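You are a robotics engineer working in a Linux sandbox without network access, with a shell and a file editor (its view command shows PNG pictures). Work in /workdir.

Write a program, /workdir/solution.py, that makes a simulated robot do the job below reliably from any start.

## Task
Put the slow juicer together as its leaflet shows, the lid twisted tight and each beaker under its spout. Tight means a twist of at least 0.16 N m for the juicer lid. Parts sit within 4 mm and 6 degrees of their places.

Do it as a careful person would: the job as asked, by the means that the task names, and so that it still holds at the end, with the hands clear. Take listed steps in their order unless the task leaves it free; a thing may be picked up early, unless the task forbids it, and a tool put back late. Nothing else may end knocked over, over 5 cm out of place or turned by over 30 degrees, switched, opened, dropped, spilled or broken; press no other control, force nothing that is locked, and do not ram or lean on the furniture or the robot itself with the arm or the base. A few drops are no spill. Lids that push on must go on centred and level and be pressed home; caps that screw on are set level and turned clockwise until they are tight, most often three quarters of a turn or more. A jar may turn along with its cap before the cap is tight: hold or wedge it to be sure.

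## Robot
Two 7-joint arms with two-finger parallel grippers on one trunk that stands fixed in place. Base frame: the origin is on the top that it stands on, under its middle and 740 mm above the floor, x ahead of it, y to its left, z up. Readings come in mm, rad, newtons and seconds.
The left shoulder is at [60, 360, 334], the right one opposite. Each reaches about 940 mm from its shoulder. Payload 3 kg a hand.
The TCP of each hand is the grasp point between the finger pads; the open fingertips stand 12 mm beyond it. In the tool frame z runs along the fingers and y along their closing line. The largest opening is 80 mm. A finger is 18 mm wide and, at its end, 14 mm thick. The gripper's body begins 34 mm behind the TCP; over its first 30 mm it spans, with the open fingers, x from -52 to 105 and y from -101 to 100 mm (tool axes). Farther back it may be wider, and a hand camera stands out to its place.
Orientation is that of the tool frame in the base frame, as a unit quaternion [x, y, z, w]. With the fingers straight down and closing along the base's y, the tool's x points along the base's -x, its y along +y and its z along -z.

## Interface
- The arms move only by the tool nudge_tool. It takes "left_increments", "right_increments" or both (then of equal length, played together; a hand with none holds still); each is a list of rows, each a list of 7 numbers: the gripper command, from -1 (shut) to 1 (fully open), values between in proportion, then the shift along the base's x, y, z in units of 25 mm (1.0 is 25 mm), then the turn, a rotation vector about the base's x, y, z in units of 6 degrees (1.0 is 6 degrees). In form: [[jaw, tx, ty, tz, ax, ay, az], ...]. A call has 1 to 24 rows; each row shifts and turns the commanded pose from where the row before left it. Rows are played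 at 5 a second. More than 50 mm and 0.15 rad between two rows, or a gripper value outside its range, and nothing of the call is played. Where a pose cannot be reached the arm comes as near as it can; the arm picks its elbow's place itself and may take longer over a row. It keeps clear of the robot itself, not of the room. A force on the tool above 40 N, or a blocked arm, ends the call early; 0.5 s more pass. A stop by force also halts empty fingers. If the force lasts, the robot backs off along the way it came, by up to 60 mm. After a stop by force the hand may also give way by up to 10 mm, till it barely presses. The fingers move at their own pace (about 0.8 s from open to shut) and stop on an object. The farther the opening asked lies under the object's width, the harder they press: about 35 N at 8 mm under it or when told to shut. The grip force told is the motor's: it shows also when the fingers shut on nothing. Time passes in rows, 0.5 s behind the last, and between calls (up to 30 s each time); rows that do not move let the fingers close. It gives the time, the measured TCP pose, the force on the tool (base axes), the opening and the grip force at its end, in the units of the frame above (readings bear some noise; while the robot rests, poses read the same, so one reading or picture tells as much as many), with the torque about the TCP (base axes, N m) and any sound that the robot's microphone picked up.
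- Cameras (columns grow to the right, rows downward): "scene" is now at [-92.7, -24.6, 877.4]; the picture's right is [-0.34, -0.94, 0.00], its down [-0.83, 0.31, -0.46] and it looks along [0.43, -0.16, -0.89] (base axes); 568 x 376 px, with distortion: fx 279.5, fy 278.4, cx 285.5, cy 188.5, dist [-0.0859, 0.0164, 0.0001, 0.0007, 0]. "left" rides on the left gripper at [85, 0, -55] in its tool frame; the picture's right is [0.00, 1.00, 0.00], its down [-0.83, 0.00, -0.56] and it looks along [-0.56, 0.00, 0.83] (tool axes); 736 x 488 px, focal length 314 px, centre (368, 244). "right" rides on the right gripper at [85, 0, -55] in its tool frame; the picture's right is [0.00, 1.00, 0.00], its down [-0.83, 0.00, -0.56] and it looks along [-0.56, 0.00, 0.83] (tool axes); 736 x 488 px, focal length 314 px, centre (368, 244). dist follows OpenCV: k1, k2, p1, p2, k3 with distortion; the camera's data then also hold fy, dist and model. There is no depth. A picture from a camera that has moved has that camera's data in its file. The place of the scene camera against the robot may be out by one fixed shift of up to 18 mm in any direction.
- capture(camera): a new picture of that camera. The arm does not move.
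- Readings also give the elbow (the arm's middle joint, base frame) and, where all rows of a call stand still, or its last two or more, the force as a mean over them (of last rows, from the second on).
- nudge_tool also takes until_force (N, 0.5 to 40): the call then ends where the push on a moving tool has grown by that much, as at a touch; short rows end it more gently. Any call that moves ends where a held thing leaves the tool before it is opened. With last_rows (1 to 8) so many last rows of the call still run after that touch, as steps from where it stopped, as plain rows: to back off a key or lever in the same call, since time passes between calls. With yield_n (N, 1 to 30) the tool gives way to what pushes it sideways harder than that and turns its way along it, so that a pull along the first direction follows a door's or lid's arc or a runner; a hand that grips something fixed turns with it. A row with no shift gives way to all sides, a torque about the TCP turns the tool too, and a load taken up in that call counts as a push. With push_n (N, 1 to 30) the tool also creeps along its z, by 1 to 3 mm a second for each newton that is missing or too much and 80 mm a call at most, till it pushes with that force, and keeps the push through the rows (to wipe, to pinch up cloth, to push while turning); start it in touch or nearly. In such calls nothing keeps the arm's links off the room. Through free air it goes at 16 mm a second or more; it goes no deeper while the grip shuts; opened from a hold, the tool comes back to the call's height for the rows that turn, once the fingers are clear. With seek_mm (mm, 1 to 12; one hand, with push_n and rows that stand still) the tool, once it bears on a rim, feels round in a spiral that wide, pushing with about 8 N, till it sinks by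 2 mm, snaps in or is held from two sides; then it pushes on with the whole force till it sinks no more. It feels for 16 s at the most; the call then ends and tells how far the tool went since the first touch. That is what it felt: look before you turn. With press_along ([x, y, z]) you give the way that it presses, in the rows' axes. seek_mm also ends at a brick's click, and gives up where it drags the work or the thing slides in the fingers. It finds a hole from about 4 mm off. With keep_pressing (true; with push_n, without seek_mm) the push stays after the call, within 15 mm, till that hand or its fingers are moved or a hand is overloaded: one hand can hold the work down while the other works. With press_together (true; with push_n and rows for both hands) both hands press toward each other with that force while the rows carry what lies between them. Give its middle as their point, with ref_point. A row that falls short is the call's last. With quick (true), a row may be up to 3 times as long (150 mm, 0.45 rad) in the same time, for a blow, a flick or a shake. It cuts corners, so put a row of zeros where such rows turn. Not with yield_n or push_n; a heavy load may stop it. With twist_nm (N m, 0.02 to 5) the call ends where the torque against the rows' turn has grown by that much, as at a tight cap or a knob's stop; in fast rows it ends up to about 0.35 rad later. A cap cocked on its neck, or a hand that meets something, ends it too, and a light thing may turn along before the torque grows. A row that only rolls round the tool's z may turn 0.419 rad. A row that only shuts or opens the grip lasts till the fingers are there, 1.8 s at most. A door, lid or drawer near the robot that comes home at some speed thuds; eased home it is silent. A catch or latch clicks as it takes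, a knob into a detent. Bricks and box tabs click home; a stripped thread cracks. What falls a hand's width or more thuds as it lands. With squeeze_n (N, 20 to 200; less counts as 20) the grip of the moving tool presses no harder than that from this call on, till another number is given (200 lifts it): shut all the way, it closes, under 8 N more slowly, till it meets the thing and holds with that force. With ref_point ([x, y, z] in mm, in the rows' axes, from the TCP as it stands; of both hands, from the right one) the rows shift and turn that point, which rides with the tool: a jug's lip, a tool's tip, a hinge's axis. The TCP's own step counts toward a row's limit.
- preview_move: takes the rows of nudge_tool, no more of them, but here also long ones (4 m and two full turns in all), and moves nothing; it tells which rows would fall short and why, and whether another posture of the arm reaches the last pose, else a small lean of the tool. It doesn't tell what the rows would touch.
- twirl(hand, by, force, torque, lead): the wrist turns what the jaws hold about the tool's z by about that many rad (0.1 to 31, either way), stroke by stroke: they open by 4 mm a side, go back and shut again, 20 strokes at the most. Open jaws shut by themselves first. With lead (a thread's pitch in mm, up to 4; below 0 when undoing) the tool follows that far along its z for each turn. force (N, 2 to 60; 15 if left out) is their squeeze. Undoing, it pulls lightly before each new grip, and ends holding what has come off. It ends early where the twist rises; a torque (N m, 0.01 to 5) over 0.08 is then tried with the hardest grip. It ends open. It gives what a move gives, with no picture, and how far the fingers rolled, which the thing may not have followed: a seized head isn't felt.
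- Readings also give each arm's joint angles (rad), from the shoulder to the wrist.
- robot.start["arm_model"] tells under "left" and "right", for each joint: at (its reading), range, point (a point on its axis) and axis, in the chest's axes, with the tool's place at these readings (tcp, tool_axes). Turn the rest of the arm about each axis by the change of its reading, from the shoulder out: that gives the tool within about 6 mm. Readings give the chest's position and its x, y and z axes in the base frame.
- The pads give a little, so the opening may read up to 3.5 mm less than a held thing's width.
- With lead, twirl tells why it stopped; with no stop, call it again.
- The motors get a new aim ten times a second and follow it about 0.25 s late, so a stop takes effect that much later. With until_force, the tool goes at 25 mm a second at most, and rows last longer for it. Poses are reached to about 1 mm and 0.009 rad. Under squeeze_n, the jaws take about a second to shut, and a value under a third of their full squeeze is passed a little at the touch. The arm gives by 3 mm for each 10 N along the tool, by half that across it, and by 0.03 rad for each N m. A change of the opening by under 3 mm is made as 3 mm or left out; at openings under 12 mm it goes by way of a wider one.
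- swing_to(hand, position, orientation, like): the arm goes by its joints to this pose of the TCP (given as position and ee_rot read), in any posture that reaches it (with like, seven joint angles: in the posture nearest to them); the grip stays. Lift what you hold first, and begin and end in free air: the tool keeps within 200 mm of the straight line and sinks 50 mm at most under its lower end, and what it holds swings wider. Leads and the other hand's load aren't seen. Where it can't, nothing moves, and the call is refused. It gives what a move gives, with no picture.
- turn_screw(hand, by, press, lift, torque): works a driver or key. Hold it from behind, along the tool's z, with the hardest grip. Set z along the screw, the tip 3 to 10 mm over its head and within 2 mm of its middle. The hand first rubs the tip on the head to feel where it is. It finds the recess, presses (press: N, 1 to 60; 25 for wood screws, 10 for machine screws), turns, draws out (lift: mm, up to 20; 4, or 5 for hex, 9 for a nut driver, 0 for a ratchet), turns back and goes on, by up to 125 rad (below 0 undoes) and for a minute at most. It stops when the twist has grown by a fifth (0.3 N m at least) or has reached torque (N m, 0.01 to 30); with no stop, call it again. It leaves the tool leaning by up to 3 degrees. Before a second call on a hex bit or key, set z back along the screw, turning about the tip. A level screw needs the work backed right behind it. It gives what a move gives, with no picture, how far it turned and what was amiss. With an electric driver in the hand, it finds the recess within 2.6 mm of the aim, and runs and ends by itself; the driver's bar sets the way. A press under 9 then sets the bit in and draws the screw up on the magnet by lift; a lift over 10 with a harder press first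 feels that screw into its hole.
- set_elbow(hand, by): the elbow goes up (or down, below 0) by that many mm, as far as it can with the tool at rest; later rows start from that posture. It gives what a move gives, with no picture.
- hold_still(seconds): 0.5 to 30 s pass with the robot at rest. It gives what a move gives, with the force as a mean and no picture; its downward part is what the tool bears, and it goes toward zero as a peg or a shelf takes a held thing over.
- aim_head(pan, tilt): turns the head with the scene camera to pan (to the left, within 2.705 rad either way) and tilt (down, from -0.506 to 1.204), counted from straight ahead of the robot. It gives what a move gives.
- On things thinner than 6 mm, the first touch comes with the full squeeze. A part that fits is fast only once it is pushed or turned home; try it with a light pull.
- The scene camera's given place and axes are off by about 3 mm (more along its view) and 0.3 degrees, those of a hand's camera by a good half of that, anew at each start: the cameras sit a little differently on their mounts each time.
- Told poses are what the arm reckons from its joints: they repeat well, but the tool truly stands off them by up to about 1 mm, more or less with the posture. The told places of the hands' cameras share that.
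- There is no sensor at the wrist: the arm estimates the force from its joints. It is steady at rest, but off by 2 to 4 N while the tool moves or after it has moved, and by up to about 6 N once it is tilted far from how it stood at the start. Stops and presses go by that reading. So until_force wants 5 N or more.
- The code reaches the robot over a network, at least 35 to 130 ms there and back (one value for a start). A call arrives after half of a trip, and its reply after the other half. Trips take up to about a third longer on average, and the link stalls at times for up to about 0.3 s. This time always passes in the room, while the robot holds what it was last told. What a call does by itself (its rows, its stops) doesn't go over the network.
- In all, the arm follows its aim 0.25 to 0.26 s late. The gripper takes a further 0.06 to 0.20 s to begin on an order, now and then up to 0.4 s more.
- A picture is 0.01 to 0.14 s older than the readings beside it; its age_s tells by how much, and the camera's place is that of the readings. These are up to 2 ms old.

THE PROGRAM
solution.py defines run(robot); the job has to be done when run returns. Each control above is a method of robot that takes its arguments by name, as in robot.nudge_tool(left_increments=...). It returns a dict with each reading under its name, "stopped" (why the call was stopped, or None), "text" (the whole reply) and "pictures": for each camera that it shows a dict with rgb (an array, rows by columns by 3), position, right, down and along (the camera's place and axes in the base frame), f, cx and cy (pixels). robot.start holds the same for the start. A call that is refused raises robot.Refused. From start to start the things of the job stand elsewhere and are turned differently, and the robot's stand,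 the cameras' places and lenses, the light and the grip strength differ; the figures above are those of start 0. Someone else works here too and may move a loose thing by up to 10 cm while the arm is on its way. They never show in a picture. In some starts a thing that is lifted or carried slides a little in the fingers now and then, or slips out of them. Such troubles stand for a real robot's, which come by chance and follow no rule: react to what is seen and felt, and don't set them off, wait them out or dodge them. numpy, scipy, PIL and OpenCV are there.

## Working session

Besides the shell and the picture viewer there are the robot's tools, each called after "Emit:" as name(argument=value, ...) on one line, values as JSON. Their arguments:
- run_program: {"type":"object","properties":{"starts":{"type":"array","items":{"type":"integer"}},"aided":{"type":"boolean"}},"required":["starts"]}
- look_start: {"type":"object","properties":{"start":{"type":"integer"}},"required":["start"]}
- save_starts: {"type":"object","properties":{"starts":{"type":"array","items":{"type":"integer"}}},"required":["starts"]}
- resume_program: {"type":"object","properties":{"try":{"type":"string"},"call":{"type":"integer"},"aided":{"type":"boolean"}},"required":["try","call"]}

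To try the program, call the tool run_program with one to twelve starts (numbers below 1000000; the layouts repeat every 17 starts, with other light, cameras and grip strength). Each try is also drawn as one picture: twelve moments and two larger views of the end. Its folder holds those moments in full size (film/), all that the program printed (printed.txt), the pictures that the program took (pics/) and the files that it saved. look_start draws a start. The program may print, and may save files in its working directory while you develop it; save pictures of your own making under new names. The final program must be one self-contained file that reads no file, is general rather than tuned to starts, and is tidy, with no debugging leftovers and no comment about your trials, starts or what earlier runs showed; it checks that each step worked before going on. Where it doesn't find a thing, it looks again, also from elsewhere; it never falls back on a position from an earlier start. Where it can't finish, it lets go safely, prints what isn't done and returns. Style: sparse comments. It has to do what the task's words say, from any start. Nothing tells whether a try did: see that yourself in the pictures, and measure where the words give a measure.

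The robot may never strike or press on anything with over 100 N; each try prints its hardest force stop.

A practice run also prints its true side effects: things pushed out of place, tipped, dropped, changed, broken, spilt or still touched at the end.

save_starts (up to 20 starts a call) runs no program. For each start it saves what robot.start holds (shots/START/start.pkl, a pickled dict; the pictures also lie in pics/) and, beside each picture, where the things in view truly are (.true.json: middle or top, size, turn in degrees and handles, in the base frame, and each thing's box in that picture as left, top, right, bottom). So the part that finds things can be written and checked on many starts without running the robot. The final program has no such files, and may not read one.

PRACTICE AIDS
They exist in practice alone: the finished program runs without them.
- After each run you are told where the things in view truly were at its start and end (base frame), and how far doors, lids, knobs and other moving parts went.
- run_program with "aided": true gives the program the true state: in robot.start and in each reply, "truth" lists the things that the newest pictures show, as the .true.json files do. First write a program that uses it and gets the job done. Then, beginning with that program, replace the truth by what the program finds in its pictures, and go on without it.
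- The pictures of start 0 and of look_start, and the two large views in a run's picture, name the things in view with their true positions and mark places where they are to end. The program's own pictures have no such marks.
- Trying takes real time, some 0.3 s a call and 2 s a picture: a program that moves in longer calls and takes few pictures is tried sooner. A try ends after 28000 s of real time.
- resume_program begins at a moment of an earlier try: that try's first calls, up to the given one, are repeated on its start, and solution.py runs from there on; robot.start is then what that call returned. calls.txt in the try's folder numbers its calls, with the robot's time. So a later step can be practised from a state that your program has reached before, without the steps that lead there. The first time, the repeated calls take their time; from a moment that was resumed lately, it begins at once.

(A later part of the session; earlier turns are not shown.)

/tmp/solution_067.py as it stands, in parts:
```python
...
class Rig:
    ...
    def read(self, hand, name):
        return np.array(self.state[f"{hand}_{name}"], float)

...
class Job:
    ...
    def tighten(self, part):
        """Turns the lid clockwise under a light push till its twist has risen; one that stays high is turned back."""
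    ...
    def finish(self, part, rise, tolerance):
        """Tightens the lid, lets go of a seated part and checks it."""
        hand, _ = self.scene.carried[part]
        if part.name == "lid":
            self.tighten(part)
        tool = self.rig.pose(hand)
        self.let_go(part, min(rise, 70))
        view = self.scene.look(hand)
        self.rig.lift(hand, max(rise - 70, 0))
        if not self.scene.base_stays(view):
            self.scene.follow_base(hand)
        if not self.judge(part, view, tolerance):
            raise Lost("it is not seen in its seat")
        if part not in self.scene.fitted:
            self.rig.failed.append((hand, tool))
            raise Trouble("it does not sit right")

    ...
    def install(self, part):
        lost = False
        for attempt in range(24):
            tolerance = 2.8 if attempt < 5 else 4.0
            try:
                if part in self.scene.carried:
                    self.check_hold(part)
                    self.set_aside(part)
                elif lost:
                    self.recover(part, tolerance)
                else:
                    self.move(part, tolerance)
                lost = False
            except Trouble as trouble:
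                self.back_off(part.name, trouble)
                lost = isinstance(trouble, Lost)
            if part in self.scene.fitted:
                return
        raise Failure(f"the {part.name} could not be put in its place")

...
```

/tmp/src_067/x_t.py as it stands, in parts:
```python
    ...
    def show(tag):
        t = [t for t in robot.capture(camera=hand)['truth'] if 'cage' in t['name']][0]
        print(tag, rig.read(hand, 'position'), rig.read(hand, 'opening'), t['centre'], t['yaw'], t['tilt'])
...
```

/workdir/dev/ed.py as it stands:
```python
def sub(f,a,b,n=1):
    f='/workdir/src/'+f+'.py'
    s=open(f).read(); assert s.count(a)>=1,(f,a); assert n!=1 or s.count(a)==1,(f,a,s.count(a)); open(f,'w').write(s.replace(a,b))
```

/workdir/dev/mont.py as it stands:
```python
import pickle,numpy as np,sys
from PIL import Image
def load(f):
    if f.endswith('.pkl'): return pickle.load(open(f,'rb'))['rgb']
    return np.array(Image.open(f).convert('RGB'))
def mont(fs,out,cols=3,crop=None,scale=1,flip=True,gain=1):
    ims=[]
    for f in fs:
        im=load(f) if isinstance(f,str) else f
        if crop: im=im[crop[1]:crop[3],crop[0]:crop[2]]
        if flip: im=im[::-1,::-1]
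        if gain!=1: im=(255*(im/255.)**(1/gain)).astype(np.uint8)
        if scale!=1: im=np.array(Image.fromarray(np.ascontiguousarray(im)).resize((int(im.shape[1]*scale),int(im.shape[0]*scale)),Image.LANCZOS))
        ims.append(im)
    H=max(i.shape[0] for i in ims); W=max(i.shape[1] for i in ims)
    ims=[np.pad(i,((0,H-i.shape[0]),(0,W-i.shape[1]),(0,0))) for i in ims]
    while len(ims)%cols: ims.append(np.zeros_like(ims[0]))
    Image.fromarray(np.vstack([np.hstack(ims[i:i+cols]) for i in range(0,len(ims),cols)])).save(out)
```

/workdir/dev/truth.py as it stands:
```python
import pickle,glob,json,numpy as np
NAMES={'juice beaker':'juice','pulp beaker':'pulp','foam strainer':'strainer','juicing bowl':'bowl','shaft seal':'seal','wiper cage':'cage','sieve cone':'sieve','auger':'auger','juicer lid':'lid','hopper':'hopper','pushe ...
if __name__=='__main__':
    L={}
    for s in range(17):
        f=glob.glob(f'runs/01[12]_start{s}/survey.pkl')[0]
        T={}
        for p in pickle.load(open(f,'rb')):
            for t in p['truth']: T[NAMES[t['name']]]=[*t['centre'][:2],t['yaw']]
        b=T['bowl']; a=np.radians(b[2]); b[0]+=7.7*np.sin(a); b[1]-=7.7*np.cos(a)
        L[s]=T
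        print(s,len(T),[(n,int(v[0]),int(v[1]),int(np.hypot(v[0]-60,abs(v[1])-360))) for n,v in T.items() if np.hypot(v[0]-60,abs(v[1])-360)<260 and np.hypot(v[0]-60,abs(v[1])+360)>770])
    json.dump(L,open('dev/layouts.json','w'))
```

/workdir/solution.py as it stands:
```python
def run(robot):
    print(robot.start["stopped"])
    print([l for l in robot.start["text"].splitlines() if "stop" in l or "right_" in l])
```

Emit:
resume_program(try="066_start59", call=275, aided=true)

```text
start 59: the program ran to its end; ended at 361 s after 0 calls; force stops 0; side effects: none; picture: runs/079_start59/film.png
truly, at the start (base frame, mm): juicer base middle [372.0, -85.0, 67.0], turned -90.0 degrees; juice beaker middle [378.0, 430.0, 38.0], turned -124.0 degrees; foam strainer middle [225.0, 379.0, 12.0], turned 19.0 degrees; pulp beaker middle [477.0, 399.0, 40.0], turned 5.0 degrees; shaft seal middle [295.0, 119.0, 5.0], turned -79.0 degrees; wiper cage middle [169.0, 231.0, 29.0], turned -32.0 degrees; pusher middle [198.0, -272.0, 41.0], turned -98.0 degrees; sieve cone middle [172.0, -59.0, 35.0], turned -123.0 degrees; auger middle [259.0, -431.0, 37.0], turned -180.0 degrees; juicing bowl middle [421.0, 196.0, 25.0], turned -87.0 degrees; hopper middle [501.0, -437.0, 18.0], turned -21.0 degrees; juicer lid middle [565.0, -260.0, 46.0], turned -151.0 degrees; juicer leaflet middle [636.0, 185.0, 133.0], turned -90.0 degrees
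truly, at the end (base frame, mm): juicer base middle [372.0, -85.0, 67.0], turned -90.0 degrees; juice beaker middle [373.0, -187.0, 45.0], turned -19.0 degrees; foam strainer middle [372.0, -188.0, 79.0], turned -72.0 degrees; pulp beaker middle [371.0, 17.0, 47.0], turned -25.0 degrees; shaft seal middle [371.0, -85.0, 109.0], turned -170.0 degrees; wiper cage middle [169.0, 231.0, 29.0], turned -32.0 degrees; pusher middle [198.0, -272.0, 41.0], turned -98.0 degrees; sieve cone middle [172.0, -59.0, 35.0], turned -123.0 degrees; auger middle [259.0, -431.0, 37.0], turned -180.0 degrees; juicing bowl middle [380.0, -86.0, 125.0], turned -90.0 degrees; hopper middle [501.0, -437.0, 18.0], turned -21.0 degrees; juicer lid middle [565.0, -260.0, 46.0], turned -151.0 degrees; juicer leaflet middle [636.0, 185.0, 133.0], turned -90.0 degrees
None
[]
```

```bash
cd /workdir && grep -B12 -A6 "squeeze_n.*passed its limit" runs/060_start4[27]/debug.txt | cut -c1-220; ls runs/071_start59 runs/077_start59; tail -3 runs/071_start59/calls.txt runs/077_start59/calls.txt
```

```text
runs/060_start42/debug.txt-PLACE cage [-0.9  0.3 -0. ] 0.0 0.16 off ('truly', array([-1.,  0.,  0.]), 0.0)
runs/060_start42/debug.txt-PLAN sieve left 0 0.0 0.83 [  0.   0. 140.] None 457.3
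runs/060_start42/debug.txt-  63 spot sieve err [ 0.4  0.5 -0. ] 0.74
runs/060_start42/debug.txt-  64 spot sieve err [ 0.6  0.4 -0. ] 0.69
runs/060_start42/debug.txt-  65 stands sieve err [ 0.6  0.4 -0. ] 0.63
runs/060_start42/debug.txt-closed inside 53.5 53.4 0.1
runs/060_start42/debug.txt-  66 hold sieve err [ 0.5  0.2 -0.7] 0.69 [-0.2 -0.6 -0.6]
runs/060_start42/debug.txt-  67 hold sieve err [ 0.   0.9 -0.9] 0.69 [0.1 0.1 0.1]
runs/060_start42/debug.txt-  67 stays base err [0.5 0.2 0. ] yaw 0.23 0.62 0.3 True
runs/060_start42/debug.txt-  68 hold sieve err [-0.1 -0.  -1. ] 0.69 [-0.5  0.2  0.3]
runs/060_start42/debug.txt-  68 stays base err [0.3 0.3 0. ] yaw 0.15 0.62 0.33 True
runs/060_start42/debug.txt-lowered sieve [ 0.  -0.8 -0.7] [0.  4.7 5.9] False
runs/060_start42/debug.txt:STOP nudge_tool {'squeeze_n': 200} [[0.4833333333333334, 0.0, 0.0, 0.0, 0.0, 0.0, 0.0]] stopped in row 1 (left hand): the force on the tool passed its limit at 40 N (the readings are from after
runs/060_start42/debug.txt-  69 stays base err [0.3 0.3 0. ] yaw 0.1 0.59 0.04 True
runs/060_start42/debug.txt-  69 seated sieve err [ 0.1  0.1 -0. ] 0.53
runs/060_start42/debug.txt-PLACE sieve [ 0.1  0.9 -0. ] 0.0 0.0 off ('truly', array([0., 1., 0.]), -3.0)
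runs/060_start42/debug.txt-PLAN auger left 1 -15.0 2.31 [  0.   0. 140.] [240.  86.   0.] 512.2
runs/060_start42/debug.txt-  70 spot auger err [0.4 0.4 0. ] 0.53
runs/060_start42/debug.txt-  71 spot auger err [ 0.8  0.4 -0. ] 0.57
runs/071_start59:
calls.txt
film
film.png
printed.txt
solution.py

runs/077_start59:
calls.txt
film
film.png
printed.txt
solution.pytail: option used in invalid context -- 3
```

```bash
cd /workdir && python - <<'EOF'
exec(open('/workdir/dev/ed.py').read())
sub('i_job', '''        if part.name == "lid":
            self.tighten(part)''', '''        if part.name == "lid" and self.lid != "tight":
            self.tighten(part)''')
sub('i_job', '''            tolerance = 2.8 if attempt < 5 else 4.0''', '''            # The lid is centred by its thread, so setting it anew gains nothing.
            tolerance = 2.8 if attempt < 5 and part.name != "lid" else 4.0''')
EOF
./final.sh; diff /tmp/solution_067.py solution.py; sed -n 1,110p solution.py
```

```text
2159 lines
2006c2006
<         if part.name == "lid":
---
>         if part.name == "lid" and self.lid != "tight":
2102c2102,2103
<             tolerance = 2.8 if attempt < 5 else 4.0
---
>             # The lid is centred by its thread, so setting it anew gains nothing.
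>             tolerance = 2.8 if attempt < 5 and part.name != "lid" else 4.0
"""Assembles the slow juicer in the order of its leaflet. Lengths are in mm, angles in rad."""
from contextlib import contextmanager, suppress
from dataclasses import dataclass, field, replace
from itertools import islice, product, takewhile

import cv2
import numpy as np
from scipy import ndimage
from scipy.spatial.transform import Rotation

DEG = np.pi / 180
UP = np.array([0.0, 0.0, 1.0])
HANDS = ("left", "right")


class Trouble(Exception):
    """A step did not work out."""


class Lost(Trouble):
    """A part has to be looked for anew."""


class Refusal(Trouble):
    """The robot did not take a call."""


class Failure(Exception):
    """The job cannot go on."""


def other_hand(hand):
    return HANDS[1 - HANDS.index(hand)]


def rot(axis, angle):
    angle = np.asarray(angle, float)
    i, j = (axis + 1) % 3, (axis + 2) % 3
    m = np.zeros(angle.shape + (3, 3))
    m[..., axis, axis] = 1
    m[..., i, i] = m[..., j, j] = np.cos(angle)
    m[..., j, i] = np.sin(angle)
    m[..., i, j] = -np.sin(angle)
    return m


def turn_of(vector):
    return Rotation.from_rotvec(vector).as_matrix()


def vector_of(turn):
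    return Rotation.from_matrix(turn).as_rotvec()


def wrap(angle, period=2 * np.pi):
    return (angle + period / 2) % period - period / 2


def norm(v):
    return np.linalg.norm(v, axis=-1)


def at_height(xy, z):
    return np.array([xy[0], xy[1], z], float)


def tool_frame(yaw, tilt=0.0):
    """Fingers down, the camera looking toward yaw; a positive tilt raises the camera."""
    return rot(2, yaw) @ np.diag([-1.0, 1.0, -1.0]) @ rot(1, tilt)


@dataclass
class Pose:
    position: np.ndarray
    axes: np.ndarray = field(default_factory=lambda: np.eye(3))

    @property
    def yaw(self):
        return np.arctan2(self.axes[1, 0] - self.axes[0, 1], self.axes[0, 0] + self.axes[1, 1])

    @property
    def lean(self):
        return np.arccos(min(self.axes[2, 2], 1.0))

    @property
    def inverse(self):
        return Pose(-self.position @ self.axes, self.axes.T)

    def __matmul__(self, other):
        return Pose(self.point(other.position), self.axes @ other.axes)

    def point(self, local):
        return self.position + np.asarray(local, float) @ self.axes.T

    def local(self, point):
        return (point - self.position) @ self.axes

    def raised(self, by):
        return Pose(self.position + by * UP, self.axes)


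def upright(position, yaw=0.0):
    return Pose(np.array(position, float), rot(2, yaw))


def apart(a, b):
    return norm(a.position - b.position)


# ---------------------------------------------------------------- the parts
```

Emit:
run_program(starts=[69,70,71,72,73,74,75,76,77,78,79,80], aided=false)

```text
start 69: the program ran to its end; ended at 748 s after 572 calls; force stops 0; side effects: none; picture: runs/080_start69/film.png
truly, at the start (base frame, mm): juicer base middle [336.0, 35.0, 67.0], turned -177.0 degrees; juice beaker middle [460.0, 499.0, 38.0], turned -50.0 degrees; foam strainer middle [264.0, 245.0, 12.0], turned 75.0 degrees; pulp beaker middle [215.0, 583.0, 40.0], turned -58.0 degrees; shaft seal middle [124.0, 174.0, 5.0], turned -101.0 degrees; wiper cage middle [201.0, 438.0, 29.0], turned -106.0 degrees; pusher middle [385.0, -345.0, 41.0], turned -126.0 degrees; sieve cone middle [256.0, -202.0, 35.0], turned 150.0 degrees; auger middle [292.0, -328.0, 37.0], turned 6.0 degrees; juicing bowl middle [405.0, 254.0, 25.0], turned -85.0 degrees; hopper middle [526.0, -327.0, 18.0], turned -26.0 degrees; juicer lid middle [502.0, -180.0, 46.0], turned -92.0 degrees; juicer leaflet middle [625.0, 322.0, 133.0], turned -88.0 degrees
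truly, at the end (base frame, mm): juicer base middle [336.0, 35.0, 67.0], turned -177.0 degrees; juice beaker middle [234.0, 32.0, 45.0], turned -46.0 degrees; foam strainer middle [234.0, 31.0, 79.0], turned -58.0 degrees; pulp beaker middle [439.0, 39.0, 47.0], turned -101.0 degrees; wiper cage middle [338.0, 34.0, 133.0], turned -178.0 degrees; pusher middle [338.0, 35.0, 231.0], turned -78.0 degrees; sieve cone middle [338.0, 35.0, 139.0], turned -163.0 degrees; auger middle [336.0, 36.0, 151.0], turned 123.0 degrees; juicing bowl middle [338.0, 27.0, 125.0], turned -179.0 degrees; hopper middle [338.0, 35.0, 234.0], turned 82.0 degrees; juicer lid middle [338.0, 35.0, 186.0], turned -152.0 degrees
cage: it has been moved
the juicer is assembled

start 70: the program ran to its end; ended at 802 s after 623 calls; force stops 0; side effects: none; picture: runs/080_start70/film.png
truly, at the start (base frame, mm): juicer base middle [459.0, -40.0, 67.0], turned 6.0 degrees; juice beaker middle [415.0, 419.0, 38.0], turned -35.0 degrees; foam strainer middle [373.0, 517.0, 12.0], turned -100.0 degrees; pulp beaker middle [263.0, 415.0, 40.0], turned 73.0 degrees; shaft seal middle [233.0, -9.0, 5.0], turned -20.0 degrees; wiper cage middle [95.0, 192.0, 29.0], turned 27.0 degrees; pusher middle [336.0, -419.0, 41.0], turned 116.0 degrees; sieve cone middle [229.0, -293.0, 35.0], turned -88.0 degrees; auger middle [185.0, -159.0, 37.0], turned 167.0 degrees; juicing bowl middle [413.0, 199.0, 25.0], turned -111.0 degrees; hopper middle [458.0, -464.0, 18.0], turned -12.0 degrees; juicer lid middle [517.0, -274.0, 46.0], turned 125.0 degrees; juicer leaflet middle [636.0, 285.0, 133.0], turned -90.0 degrees
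truly, at the end (base frame, mm): juicer base middle [459.0, -40.0, 67.0], turned 6.0 degrees; juice beaker middle [560.0, -28.0, 45.0], turned -179.0 degrees; foam strainer middle [561.0, -28.0, 79.0], turned 101.0 degrees; pulp beaker middle [358.0, -52.0, 47.0], turned -71.0 degrees; shaft seal middle [458.0, -40.0, 109.0], turned -13.0 degrees; wiper cage middle [458.0, -40.0, 133.0], turned 6.0 degrees; pusher middle [459.0, -39.0, 231.0], turned 3.0 degrees; sieve cone middle [457.0, -40.0, 139.0], turned -38.0 degrees; auger middle [459.0, -40.0, 151.0], turned 125.0 degrees; juicing bowl middle [457.0, -32.0, 125.0], turned 5.0 degrees; hopper middle [458.0, -40.0, 234.0], turned 145.0 degrees; juicer lid middle [458.0, -40.0, 186.0], turned 130.0 degrees
strainer: it has been moved
the juicer is assembled

start 71: the program ran to its end; ended at 995 s after 713 calls; force stops 0; side effects: none; picture: runs/080_start71/film.png
truly, at the start (base frame, mm): juicer base middle [220.0, -98.0, 67.0], turned 175.0 degrees; juice beaker middle [133.0, 184.0, 38.0], turned -74.0 degrees; foam strainer middle [221.0, 432.0, 12.0], turned 141.0 degrees; pulp beaker middle [352.0, 330.0, 40.0], turned 91.0 degrees; shaft seal middle [182.0, 73.0, 5.0], turned 82.0 degrees; wiper cage middle [287.0, 230.0, 29.0], turned -90.0 degrees; pusher middle [384.0, -299.0, 41.0], turned -43.0 degrees; sieve cone middle [491.0, -486.0, 35.0], turned 59.0 degrees; auger middle [195.0, -393.0, 37.0], turned -59.0 degrees; juicing bowl middle [437.0, 167.0, 25.0], turned -87.0 degrees; hopper middle [314.0, -484.0, 18.0], turned 147.0 degrees; juicer lid middle [566.0, -187.0, 46.0], turned -130.0 degrees; juicer leaflet middle [629.0, 173.0, 133.0], turned -91.0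 degrees
truly, at the end (base frame, mm): juicer base middle [220.0, -98.0, 67.0], turned 175.0 degrees; juice beaker middle [119.0, -90.0, 45.0], turned -49.0 degrees; foam strainer middle [119.0, -90.0, 79.0], turned 165.0 degrees; pulp beaker middle [321.0, -107.0, 47.0], turned -170.0 degrees; wiper cage middle [222.0, -99.0, 133.0], turned -5.0 degrees; pusher middle [221.0, -99.0, 231.0], turned 56.0 degrees; sieve cone middle [220.0, -99.0, 139.0], turned 129.0 degrees; auger middle [220.0, -98.0, 151.0], turned -126.0 degrees; juicing bowl middle [220.0, -107.0, 125.0], turned 173.0 degrees; hopper middle [221.0, -99.0, 234.0], turned -117.0 degrees; juicer lid middle [221.0, -99.0, 186.0], turned 149.0 degrees
auger: it slipped out of the fingers
the juicer is assembled

start 72: the program ran to its end; ended at 896 s after 713 calls; force stops 0; side effects: none; picture: runs/080_start72/film.png
truly, at the start (base frame, mm): juicer base middle [409.0, -72.0, 67.0], turned -97.0 degrees; juice beaker middle [462.0, 340.0, 38.0], turned 77.0 degrees; foam strainer middle [310.0, 442.0, 12.0], turned 172.0 degrees; pulp beaker middle [378.0, 330.0, 40.0], turned -90.0 degrees; shaft seal middle [272.0, 352.0, 5.0], turned -11.0 degrees; wiper cage middle [187.0, 203.0, 29.0], turned 67.0 degrees; pusher middle [302.0, -318.0, 41.0], turned 175.0 degrees; sieve cone middle [216.0, -100.0, 35.0], turned 64.0 degrees; auger middle [301.0, -399.0, 37.0], turned -106.0 degrees; juicing bowl middle [393.0, 207.0, 25.0], turned 176.0 degrees; hopper middle [474.0, -546.0, 18.0], turned -109.0 degrees; juicer lid middle [430.0, -332.0, 46.0], turned 106.0 degrees; juicer leaflet middle [636.0, 185.0, 133.0], turned -90.0 degrees
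truly, at the end (base frame, mm): juicer base middle [409.0, -72.0, 67.0], turned -97.0 degrees; juice beaker middle [397.0, -172.0, 45.0], turned 160.0 degrees; foam strainer middle [397.0, -172.0, 79.0], turned 75.0 degrees; pulp beaker middle [422.0, 30.0, 47.0], turned 68.0 degrees; shaft seal middle [408.0, -72.0, 109.0], turned -167.0 degrees; wiper cage middle [409.0, -73.0, 133.0], turned -97.0 degrees; pusher middle [409.0, -72.0, 231.0], turned -72.0 degrees; sieve cone middle [408.0, -73.0, 139.0], turned 117.0 degrees; auger middle [409.0, -71.0, 151.0], turned -157.0 degrees; juicing bowl middle [417.0, -72.0, 125.0], turned -99.0 degrees; hopper middle [409.0, -71.0, 234.0], turned 5.0 degrees; juicer lid middle [409.0, -71.0, 186.0], turned 22.0 degrees
the juicer is assembled

start 73: the program ran to its end; ended at 1696 s after 682 calls; force stops 0; side effects: none; picture: runs/080_start73/film.png
truly, at the start (base frame, mm): juicer base middle [209.0, 66.0, 67.0], turned 92.0 degrees; juice beaker middle [445.0, 549.0, 38.0], turned 173.0 degrees; foam strainer middle [443.0, 188.0, 12.0], turned 83.0 degrees; pulp beaker middle [256.0, 574.0, 40.0], turned 10.0 degrees; shaft seal middle [527.0, -16.0, 5.0], turned 169.0 degrees; wiper cage middle [220.0, 322.0, 29.0], turned -96.0 degrees; pusher middle [518.0, -246.0, 41.0], turned -9.0 degrees; sieve cone middle [334.0, -194.0, 35.0], turned -108.0 degrees; auger middle [625.0, 29.0, 37.0], turned 108.0 degrees; juicing bowl middle [432.0, 367.0, 25.0], turned -86.0 degrees; hopper middle [356.0, -384.0, 18.0], turned -98.0 degrees; juicer lid middle [402.0, 54.0, 46.0], turned -170.0 degrees; juicer leaflet middle [624.0, 312.0, 133.0], turned -90.0 degrees
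truly, at the end (base frame, mm): juicer base middle [209.0, 66.0, 67.0], turned 92.0 degrees; juice beaker middle [519.0, 742.0, 29.0], turned 24.0 degrees; foam strainer middle [443.0, 188.0, 12.0], turned 83.0 degrees; pulp beaker middle [256.0, 574.0, 40.0], turned 10.0 degrees; shaft seal middle [527.0, -16.0, 5.0], turned 169.0 degrees; wiper cage middle [220.0, 322.0, 29.0], turned -96.0 degrees; pusher middle [518.0, -246.0, 41.0], turned -9.0 degrees; sieve cone middle [334.0, -194.0, 35.0], turned -108.0 degrees; auger middle [625.0, 29.0, 37.0], turned 108.0 degrees; juicing bowl middle [432.0, 367.0, 25.0], turned -86.0 degrees; hopper middle [356.0, -384.0, 18.0], turned -98.0 degrees; juicer lid middle [402.0, 54.0, 46.0], turned -170.0 degrees
juice: the left arm stopped in row 3 (left hand): the held thing left the tool; the commanded pose is now the measured one
juice: it slipped out of the fingers
juice: the left arm stopped in row 4 (left hand): the held thing left the tool; the commanded pose is now the measured one
juice: it slipped out of the fingers
juice: no grip on it is clear
juice: it is not where it was seen
juice: it is not where it was seen
juice: it is not where it was seen
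juice: the arm found no way to it
juice: it is not where it was seen
juice: it is not where it was seen
juice: it is not where it was seen
stopped: the juice is nowhere to be seen
not in place: juice, pulp, strainer, bowl, seal, cage, sieve, auger, lid, hopper, pusher

start 74: the program ran to its end; ended at 958 s after 742 calls; force stops 0; side effects: none; picture: runs/080_start74/film.png
truly, at the start (base frame, mm): juicer base middle [373.0, -220.0, 67.0], turned 6.0 degrees; juice beaker middle [437.0, 345.0, 38.0], turned -5.0 degrees; foam strainer middle [307.0, 211.0, 12.0], turned -123.0 degrees; pulp beaker middle [282.0, 328.0, 40.0], turned 109.0 degrees; shaft seal middle [96.0, 233.0, 5.0], turned 3.0 degrees; wiper cage middle [238.0, 43.0, 29.0], turned -75.0 degrees; sieve cone middle [300.0, -443.0, 35.0], turned 22.0 degrees; juicing bowl middle [444.0, 82.0, 25.0], turned -95.0 degrees; hopper middle [417.0, -587.0, 18.0], turned 150.0 degrees; juicer lid middle [503.0, -446.0, 46.0], turned -1.0 degrees; juicer leaflet middle [636.0, 85.0, 133.0], turned -90.0 degrees
truly, at the end (base frame, mm): juicer base middle [373.0, -220.0, 67.0], turned 6.0 degrees; juice beaker middle [475.0, -208.0, 45.0], turned -118.0 degrees; foam strainer middle [476.0, -208.0, 79.0], turned -101.0 degrees; pulp beaker middle [272.0, -232.0, 47.0], turned 146.0 degrees; shaft seal middle [373.0, -219.0, 109.0], turned 71.0 degrees; wiper cage middle [373.0, -219.0, 133.0], turned 6.0 degrees; pusher middle [373.0, -220.0, 231.0], turned 54.0 degrees; sieve cone middle [372.0, -220.0, 139.0], turned -32.0 degrees; auger middle [373.0, -220.0, 151.0], turned -173.0 degrees; juicing bowl middle [371.0, -212.0, 125.0], turned 5.0 degrees; hopper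 middle [373.0, -220.0, 234.0], turned -141.0 degrees; juicer lid middle [372.0, -220.0, 186.0], turned -70.0 degrees
the juicer is assembled

start 75: the program ran to its end; ended at 925 s after 696 calls; force stops 0; side effects: none; picture: runs/080_start75/film.png
truly, at the start (base frame, mm): juicer base middle [351.0, -156.0, 67.0], turned -92.0 degrees; juice beaker middle [465.0, 317.0, 38.0], turned 160.0 degrees; foam strainer middle [212.0, 38.0, 12.0], turned 175.0 degrees; pulp beaker middle [312.0, 317.0, 40.0], turned 153.0 degrees; shaft seal middle [208.0, -79.0, 5.0], turned 8.0 degrees; wiper cage middle [135.0, 160.0, 29.0], turned -1.0 degrees; pusher middle [145.0, -255.0, 41.0], turned -129.0 degrees; auger middle [365.0, -459.0, 37.0], turned -130.0 degrees; juicing bowl middle [416.0, 129.0, 25.0], turned 3.0 degrees; hopper middle [444.0, -562.0, 18.0], turned -99.0 degrees; juicer lid middle [539.0, -276.0, 46.0], turned 102.0 degrees; juicer leaflet middle [636.0, 85.0, 133.0], turned -90.0 degrees
truly, at the end (base frame, mm): juicer base middle [351.0, -156.0, 67.0], turned -92.0 degrees; juice beaker middle [347.0, -257.0, 45.0], turned -98.0 degrees; foam strainer middle [347.0, -257.0, 79.0], turned 8.0 degrees; pulp beaker middle [355.0, -55.0, 47.0], turned -105.0 degrees; shaft seal middle [350.0, -156.0, 109.0], turned -115.0 degrees; wiper cage middle [350.0, -157.0, 133.0], turned -92.0 degrees; pusher middle [350.0, -156.0, 231.0], turned -146.0 degrees; sieve cone middle [350.0, -156.0, 139.0], turned 24.0 degrees; auger middle [351.0, -156.0, 151.0], turned -92.0 degrees; juicing bowl middle [359.0, -155.0, 125.0], turned -94.0 degrees; hopper middle [351.0, -155.0, 234.0], turned -58.0 degrees; juicer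 lid middle [351.0, -155.0, 186.0], turned 24.0 degrees
the juicer is assembled

start 76: the program ran to its end; ended at 951 s after 676 calls; force stops 0; side effects: none; picture: runs/080_start76/film.png
truly, at the start (base frame, mm): juicer base middle [372.0, -85.0, 67.0], turned -90.0 degrees; juice beaker middle [378.0, 430.0, 38.0], turned -124.0 degrees; foam strainer middle [225.0, 379.0, 12.0], turned 19.0 degrees; pulp beaker middle [477.0, 399.0, 40.0], turned 5.0 degrees; shaft seal middle [295.0, 119.0, 5.0], turned -79.0 degrees; wiper cage middle [169.0, 231.0, 29.0], turned -32.0 degrees; pusher middle [198.0, -272.0, 41.0], turned -98.0 degrees; sieve cone middle [172.0, -59.0, 35.0], turned -123.0 degrees; auger middle [259.0, -431.0, 37.0], turned -180.0 degrees; juicing bowl middle [421.0, 196.0, 25.0], turned -87.0 degrees; hopper middle [501.0, -437.0, 18.0], turned -21.0 degrees; juicer lid middle [565.0, -260.0, 46.0], turned -151.0 degrees; juicer leaflet middle [636.0, 185.0, 133.0], turned -90.0 degrees
truly, at the end (base frame, mm): juicer base middle [372.0, -85.0, 67.0], turned -90.0 degrees; juice beaker middle [373.0, -187.0, 45.0], turned -34.0 degrees; foam strainer middle [373.0, -188.0, 79.0], turned -57.0 degrees; pulp beaker middle [373.0, 17.0, 47.0], turned -25.0 degrees; shaft seal middle [372.0, -86.0, 109.0], turned -166.0 degrees; wiper cage middle [372.0, -85.0, 133.0], turned -90.0 degrees; pusher middle [372.0, -85.0, 231.0], turned -112.0 degrees; sieve cone middle [372.0, -85.0, 139.0], turned -34.0 degrees; auger middle [372.0, -85.0, 151.0], turned -31.0 degrees; juicing bowl middle [380.0, -84.0, 125.0], turned -91.0 degrees; hopper middle [373.0, -85.0, 234.0], turned 6.0 degrees; juicer lid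 middle [372.0, -84.0, 186.0], turned -169.0 degrees
seal: it slipped out of the fingers
auger: a swing of the left arm stopped (left hand): the held thing left the tool; the commanded pose is now the measured one
auger: it slipped out of the fingers
the juicer is assembled

start 77: the program ran to its end; ended at 1182 s after 851 calls; force stops 0; side effects: none; picture: runs/080_start77/film.png
truly, at the start (base frame, mm): juicer base middle [372.0, 15.0, 67.0], turned -90.0 degrees; juice beaker middle [453.0, 451.0, 38.0], turned -166.0 degrees; foam strainer middle [252.0, 244.0, 12.0], turned -64.0 degrees; pulp beaker middle [298.0, 500.0, 40.0], turned 53.0 degrees; shaft seal middle [191.0, 65.0, 5.0], turned 130.0 degrees; wiper cage middle [285.0, 364.0, 29.0], turned -80.0 degrees; pusher middle [334.0, -416.0, 41.0], turned 32.0 degrees; sieve cone middle [175.0, -60.0, 35.0], turned -168.0 degrees; auger middle [183.0, -276.0, 37.0], turned 20.0 degrees; juicing bowl middle [457.0, 280.0, 25.0], turned -90.0 degrees; hopper middle [277.0, -259.0, 18.0], turned 2.0 degrees; juicer lid middle [600.0, -23.0, 46.0], turned 73.0 degrees; juicer leaflet middle [636.0, 285.0, 133.0], turned -90.0 degrees
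truly, at the end (base frame, mm): juicer base middle [372.0, 15.0, 67.0], turned -90.0 degrees; juice beaker middle [372.0, -87.0, 45.0], turned 99.0 degrees; foam strainer middle [372.0, -87.0, 79.0], turned -122.0 degrees; pulp beaker middle [371.0, 117.0, 47.0], turned 112.0 degrees; wiper cage middle [372.0, 14.0, 133.0], turned 90.0 degrees; pusher middle [373.0, 16.0, 231.0], turned 107.0 degrees; sieve cone middle [372.0, 14.0, 139.0], turned -107.0 degrees; auger middle [372.0, 15.0, 151.0], turned -33.0 degrees; juicing bowl middle [381.0, 16.0, 125.0], turned -91.0 degrees; hopper middle [373.0, 16.0, 234.0], turned -75.0 degrees; juicer lid middle [373.0, 16.0, 186.0], turned -19.0 degrees
juice: a swing of the left arm stopped (left hand): the held thing left the tool; the commanded pose is now the measured one
juice: it slipped out of the fingers
strainer: it has been moved
bowl: it slipped out of the fingers
auger: it slipped out of the fingers
auger: the left arm stopped in row 3 (left hand): the held thing left the tool; the commanded pose is now the measured one
auger: it slipped out of the fingers
the juicer is assembled

start 78: the program ran to its end; ended at 921 s after 674 calls; force stops 0; side effects: none; picture: runs/080_start78/film.png
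truly, at the start (base frame, mm): juicer base middle [408.0, -181.0, 67.0], turned 90.0 degrees; juice beaker middle [433.0, 309.0, 38.0], turned 66.0 degrees; foam strainer middle [174.0, 237.0, 12.0], turned -49.0 degrees; pulp beaker middle [278.0, 295.0, 40.0], turned 151.0 degrees; shaft seal middle [224.0, -75.0, 5.0], turned -157.0 degrees; wiper cage middle [231.0, 90.0, 29.0], turned -116.0 degrees; pusher middle [252.0, -290.0, 41.0], turned 144.0 degrees; sieve cone middle [248.0, -195.0, 35.0], turned -93.0 degrees; auger middle [271.0, -559.0, 37.0], turned 160.0 degrees; juicing bowl middle [440.0, 90.0, 25.0], turned -90.0 degrees; hopper middle [538.0, -629.0, 18.0], turned 13.0 degrees; juicer lid middle [441.0, -464.0, 46.0], turned -167.0 degrees; juicer leaflet middle [621.0, 91.0, 133.0], turned -90.0 degrees
truly, at the end (base frame, mm): juicer base middle [408.0, -181.0, 67.0], turned 90.0 degrees; juice beaker middle [410.0, -78.0, 45.0], turned 49.0 degrees; foam strainer middle [410.0, -78.0, 79.0], turned 121.0 degrees; pulp beaker middle [407.0, -282.0, 47.0], turned 106.0 degrees; shaft seal middle [409.0, -180.0, 109.0], turned 143.0 degrees; wiper cage middle [409.0, -180.0, 133.0], turned -90.0 degrees; pusher middle [408.0, -181.0, 231.0], turned 158.0 degrees; sieve cone middle [408.0, -179.0, 139.0], turned -92.0 degrees; auger middle [408.0, -181.0, 151.0], turned -29.0 degrees; juicing bowl middle [400.0, -182.0, 125.0], turned 89.0 degrees; hopper middle [409.0, -181.0, 234.0], turned 42.0 degrees; juicer lid middle [408.0, -182.0, 186.0], turned 162.0 degrees
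strainer: a swing of the right arm stopped (right hand): the held thing left the tool; the commanded pose is now the measured one
strainer: it slipped out of the fingers
pusher: the left arm stopped in row 5 (left hand): the held thing left the tool; the commanded pose is now the measured one
pusher: it slipped out of the fingers
the juicer is assembled

start 79: the program ran to its end; ended at 892 s after 696 calls; force stops 0; side effects: none; picture: runs/080_start79/film.png
truly, at the start (base frame, mm): juicer base middle [269.0, -146.0, 67.0], turned 173.0 degrees; juice beaker middle [318.0, 35.0, 38.0], turned -176.0 degrees; foam strainer middle [296.0, 242.0, 12.0], turned 62.0 degrees; pulp beaker middle [372.0, 353.0, 40.0], turned 58.0 degrees; shaft seal middle [99.0, 243.0, 5.0], turned -14.0 degrees; wiper cage middle [156.0, 62.0, 29.0], turned 57.0 degrees; pusher middle [384.0, -555.0, 41.0], turned -22.0 degrees; sieve cone middle [235.0, -340.0, 35.0], turned 108.0 degrees; auger middle [277.0, -498.0, 37.0], turned -153.0 degrees; juicing bowl middle [440.0, 90.0, 25.0], turned -90.0 degrees; hopper middle [368.0, -696.0, 18.0], turned 171.0 degrees; juicer lid middle [585.0, -402.0, 46.0], turned 68.0 degrees; juicer leaflet middle [630.0, 10.0, 133.0], turned -89.0 degrees
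truly, at the end (base frame, mm): juicer base middle [269.0, -146.0, 67.0], turned 173.0 degrees; juice beaker middle [167.0, -133.0, 45.0], turned -32.0 degrees; foam strainer middle [167.0, -133.0, 79.0], turned 84.0 degrees; pulp beaker middle [369.0, -159.0, 47.0], turned 67.0 degrees; wiper cage middle [269.0, -148.0, 133.0], turned -8.0 degrees; pusher middle [270.0, -146.0, 231.0], turned -30.0 degrees; sieve cone middle [269.0, -148.0, 139.0], turned 160.0 degrees; auger middle [269.0, -146.0, 151.0], turned 173.0 degrees; juicing bowl middle [269.0, -155.0, 125.0], turned 172.0 degrees; hopper middle [269.0, -147.0, 234.0], turned 39.0 degrees; juicer lid middle [270.0, -147.0, 186.0], turned 44.0 degrees
lid: it has been moved
the juicer is assembled

start 80: the program ran to its end; ended at 806 s after 600 calls; force stops 0; side effects: none; picture: runs/080_start80/film.png
truly, at the start (base frame, mm): juicer base middle [381.0, -190.0, 67.0], turned -97.0 degrees; juice beaker middle [429.0, 297.0, 38.0], turned -62.0 degrees; foam strainer middle [112.0, 210.0, 12.0], turned -1.0 degrees; pulp beaker middle [317.0, 355.0, 40.0], turned -62.0 degrees; shaft seal middle [217.0, -44.0, 5.0], turned 10.0 degrees; wiper cage middle [293.0, 119.0, 29.0], turned -88.0 degrees; pusher middle [256.0, -580.0, 41.0], turned 94.0 degrees; sieve cone middle [164.0, -213.0, 35.0], turned -53.0 degrees; auger middle [275.0, -476.0, 37.0], turned 105.0 degrees; juicing bowl middle [437.0, 113.0, 25.0], turned -92.0 degrees; hopper middle [551.0, -589.0, 18.0], turned 156.0 degrees; juicer lid middle [409.0, -439.0, 46.0], turned 162.0 degrees; juicer leaflet middle [626.0, 76.0, 133.0], turned -88.0 degrees
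truly, at the end (base frame, mm): juicer base middle [381.0, -190.0, 67.0], turned -97.0 degrees; juice beaker middle [369.0, -293.0, 45.0], turned 67.0 degrees; foam strainer middle [369.0, -292.0, 79.0], turned -37.0 degrees; pulp beaker middle [392.0, -90.0, 47.0], turned 22.0 degrees; shaft seal middle [381.0, -190.0, 109.0], turned -11.0 degrees; wiper cage middle [381.0, -190.0, 133.0], turned -97.0 degrees; pusher middle [382.0, -190.0, 231.0], turned -168.0 degrees; sieve cone middle [381.0, -190.0, 139.0], turned -15.0 degrees; auger middle [381.0, -190.0, 151.0], turned 142.0 degrees; juicing bowl middle [389.0, -190.0, 125.0], turned -98.0 degrees; hopper middle [382.0, -189.0, 234.0], turned -156.0 degrees; juicer lid middle [381.0, -189.0, 186.0], turned 94.0 degrees
the juicer is assembled
```

View /workdir/runs/080_start73/film.png

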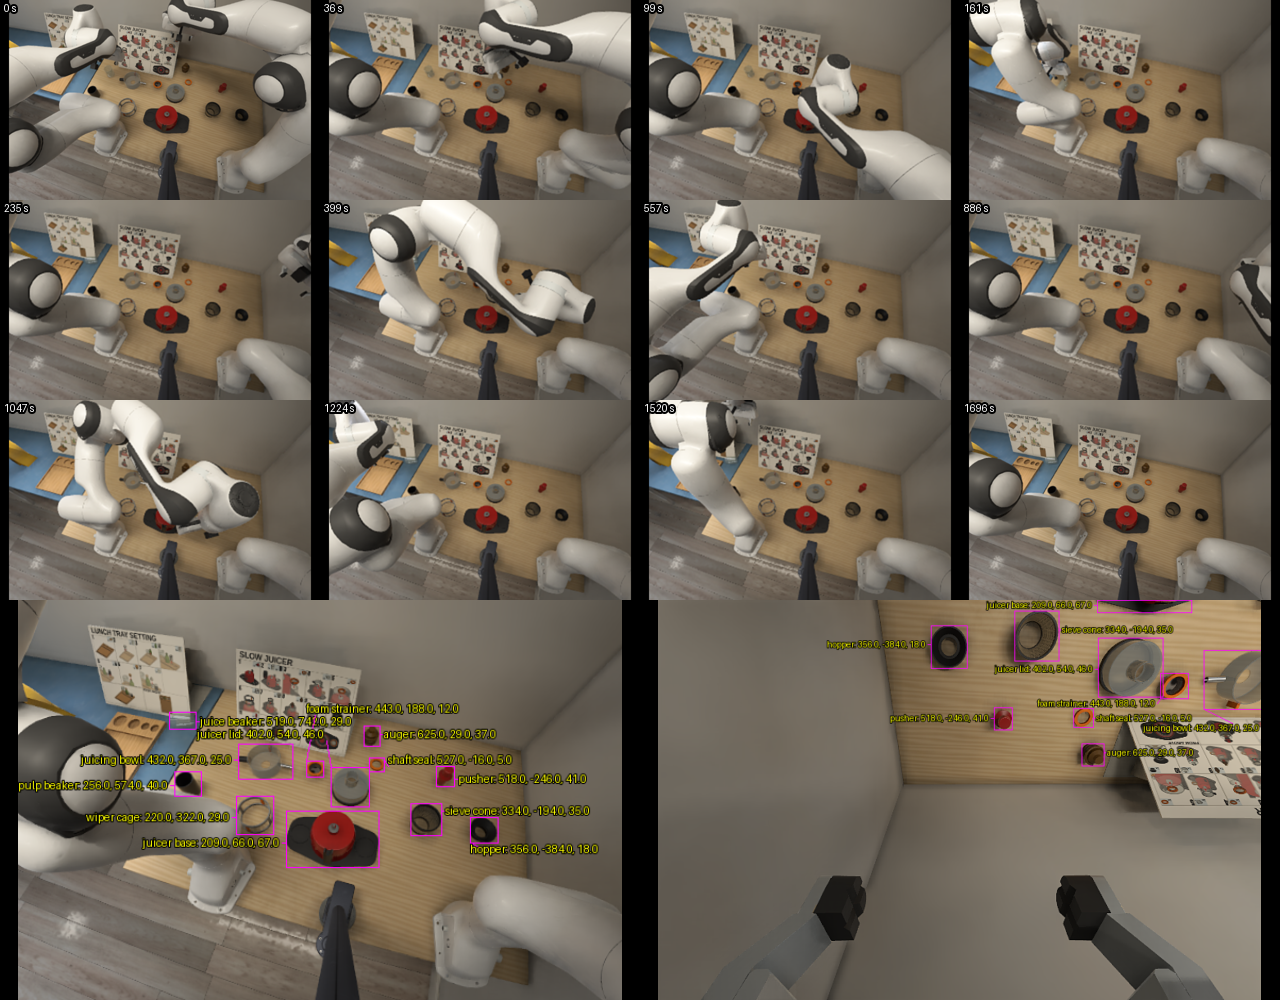

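```bash
cd /workdir && cp solution.py /tmp/solution_080.py && rm -rf /tmp/src_080 && cp -r src /tmp/src_080 && python - <<'EOF'
L=[l.split() for l in open('runs/080_start73/calls.txt')]
t0=0;out=[];k=0
for n,t,_,name in L:
    t=float(t)
    if name=='capture': k+=1
    out.append(f"{n}{name[0].upper() if name[0]!='n' else 'n'}"+(f"#{k}" if name=='capture' else '')); t0=t
print(' '.join(out[55:330]))
EOF
```

```text
56S 57S 58S 59C#18 60S 61S 62n 63S 64P 65C#19 66n 67C#20 68n 69C#21 70n 71n 72n 73C#22 74n 75S 76n 77S 78n 79C#23 80S 81C#24 82S 83S 84C#25 85n 86S 87S 88P 89C#26 90n 91C#27 92n 93C#28 94n 95n 96n 97C#29 98n 99S 100n 101C#30 102S 103C#31 104S 105S 106C#32 107S 108S 109C#33 110S 111S 112S 113S 114S 115S 116C#34 117S 118S 119S 120S 121C#35 122S 123S 124S 125S 126C#36 127S 128S 129S 130S 131C#37 132S 133S 134C#38 135S 136S 137C#39 138S 139S 140S 141S 142S 143C#40 144S 145S 146S 147C#41 148S 149S 150S 151C#42 152S 153S 154C#43 155S 156S 157C#44 158S 159S 160S 161S 162S 163C#45 164S 165S 166S 167S 168C#46 169S 170S 171S 172S 173C#47 174S 175S 176S 177S 178C#48 179S 180S 181S 182S 183C#49 184S 185S 186C#50 187S 188S 189S 190S 191S 192C#51 193S 194S 195S 196C#52 197S 198S 199S 200C#53 201S 202S 203S 204S 205n 206S 207P 208C#54 209n 210n 211n 212S 213C#55 214S 215S 216C#56 217S 218S 219n 220S 221S 222P 223C#57 224n 225n 226n 227S 228S 229S 230S 231C#58 232S 233S 234C#59 235S 236S 237n 238S 239S 240S 241P 242C#60 243S 244S 245S 246S 247C#61 248S 249S 250C#62 251S 252S 253C#63 254S 255S 256S 257C#64 258S 259S 260S 261S 262C#65 263S 264S 265S 266S 267C#66 268S 269S 270S 271S 272S 273S 274C#67 275S 276S 277S 278C#68 279S 280S 281C#69 282S 283S 284S 285S 286S 287C#70 288S 289S 290S 291C#71 292S 293S 294S 295S 296S 297C#72 298S 299S 300S 301S 302S 303C#73 304S 305S 306S 307C#74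 308S 309S 310S 311S 312S 313C#75 314S 315S 316S 317S 318C#76 319S 320S 321C#77 322S 323S 324C#78 325S 326S 327S 328S 329C#79 330S
```

```bash
cd /workdir && python - <<'EOF'
import glob, numpy as np, cv2
from PIL import Image
F=sorted(glob.glob('runs/080_start73/pics/*.png'))
print(len(F), [f.split('/')[-1] for f in F[:60]])
EOF
grep -n "def picfiles" -A8 dev/lib.py
```

```text
159 ['000_left.png', '000_right.png', '000_scene.png', '003_left.png', '006_left.png', '009_left.png', '013_left.png', '017_left.png', '020_right.png', '023_right.png', '026_right.png', '030_right.png', '034_right.png', '038_left.png', '041_left.png', '045_left.png', '051_left.png', '056_right.png', '060_right.png', '065_right.png', '073_right.png', '080_left.png', '083_left.png', '085_left.png', '090_left.png', '096_left.png', '099_left.png', '102_left.png', '108_left.png', '110_left.png', '113_left.png', '117_left.png', '122_left.png', '124_left.png', '127_left.png', '131_left.png', '139_left.png', '145_right.png', '151_right.png', '157_left.png', '160_left.png', '164_left.png', '171_right.png', '175_right.png', '180_left.png', '183_left.png', '187_left.png', '194_left.png', '199_right.png', '205_right.png', '211_left.png', '216_left.png', '219_left.png', '226_right.png', '230_right.png', '235_right.png', '244_left.png', '249_left.png', '253_left.png', '260_right.png']
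51:def picfiles(run):
52-    F=[f for f in sorted(glob.glob(f"/workdir/runs/{run}/pics/*.png"),key=lambda f:int(os.path.basename(f).split("_")[0])) if not os.path.basename(f).startswith('000')]
53-    out=[]; it=iter(F)
54-    for L in looks(run):
55-        h=L['hand']; st=L['state']; c=Pose(np.array(st[f'{h}_position']),Rotation.from_quat(st[f'{h}_ee_rot']).as_matrix()).point(CAMERA.position)
56-        for f in it:
57-            j=json.load(open(f[:-4]+'.json')); j=j.get('camera',j)
58-            if h in os.path.basename(f) and norm(j['position']-c)<6: out.append(f); break
59-    return out
```

```bash
cd /workdir && python - <<'EOF'
import glob, numpy as np, cv2
from PIL import Image
names=['090_left','096_left','099_left','102_left','113_left','117_left','122_left','124_left','127_left']
ims=[]
for n in names:
    im=np.array(Image.open(f'runs/080_start73/pics/{n}.png').convert('RGB').resize((490,325),Image.BICUBIC)); cv2.putText(im,n,(5,22),0,.7,(255,255,0),2); ims.append(im)
Image.fromarray(np.vstack([np.hstack(ims[i:i+3]) for i in range(0,9,3)])).save('/tmp/show.png')
EOF
```

```text
(no output)
```

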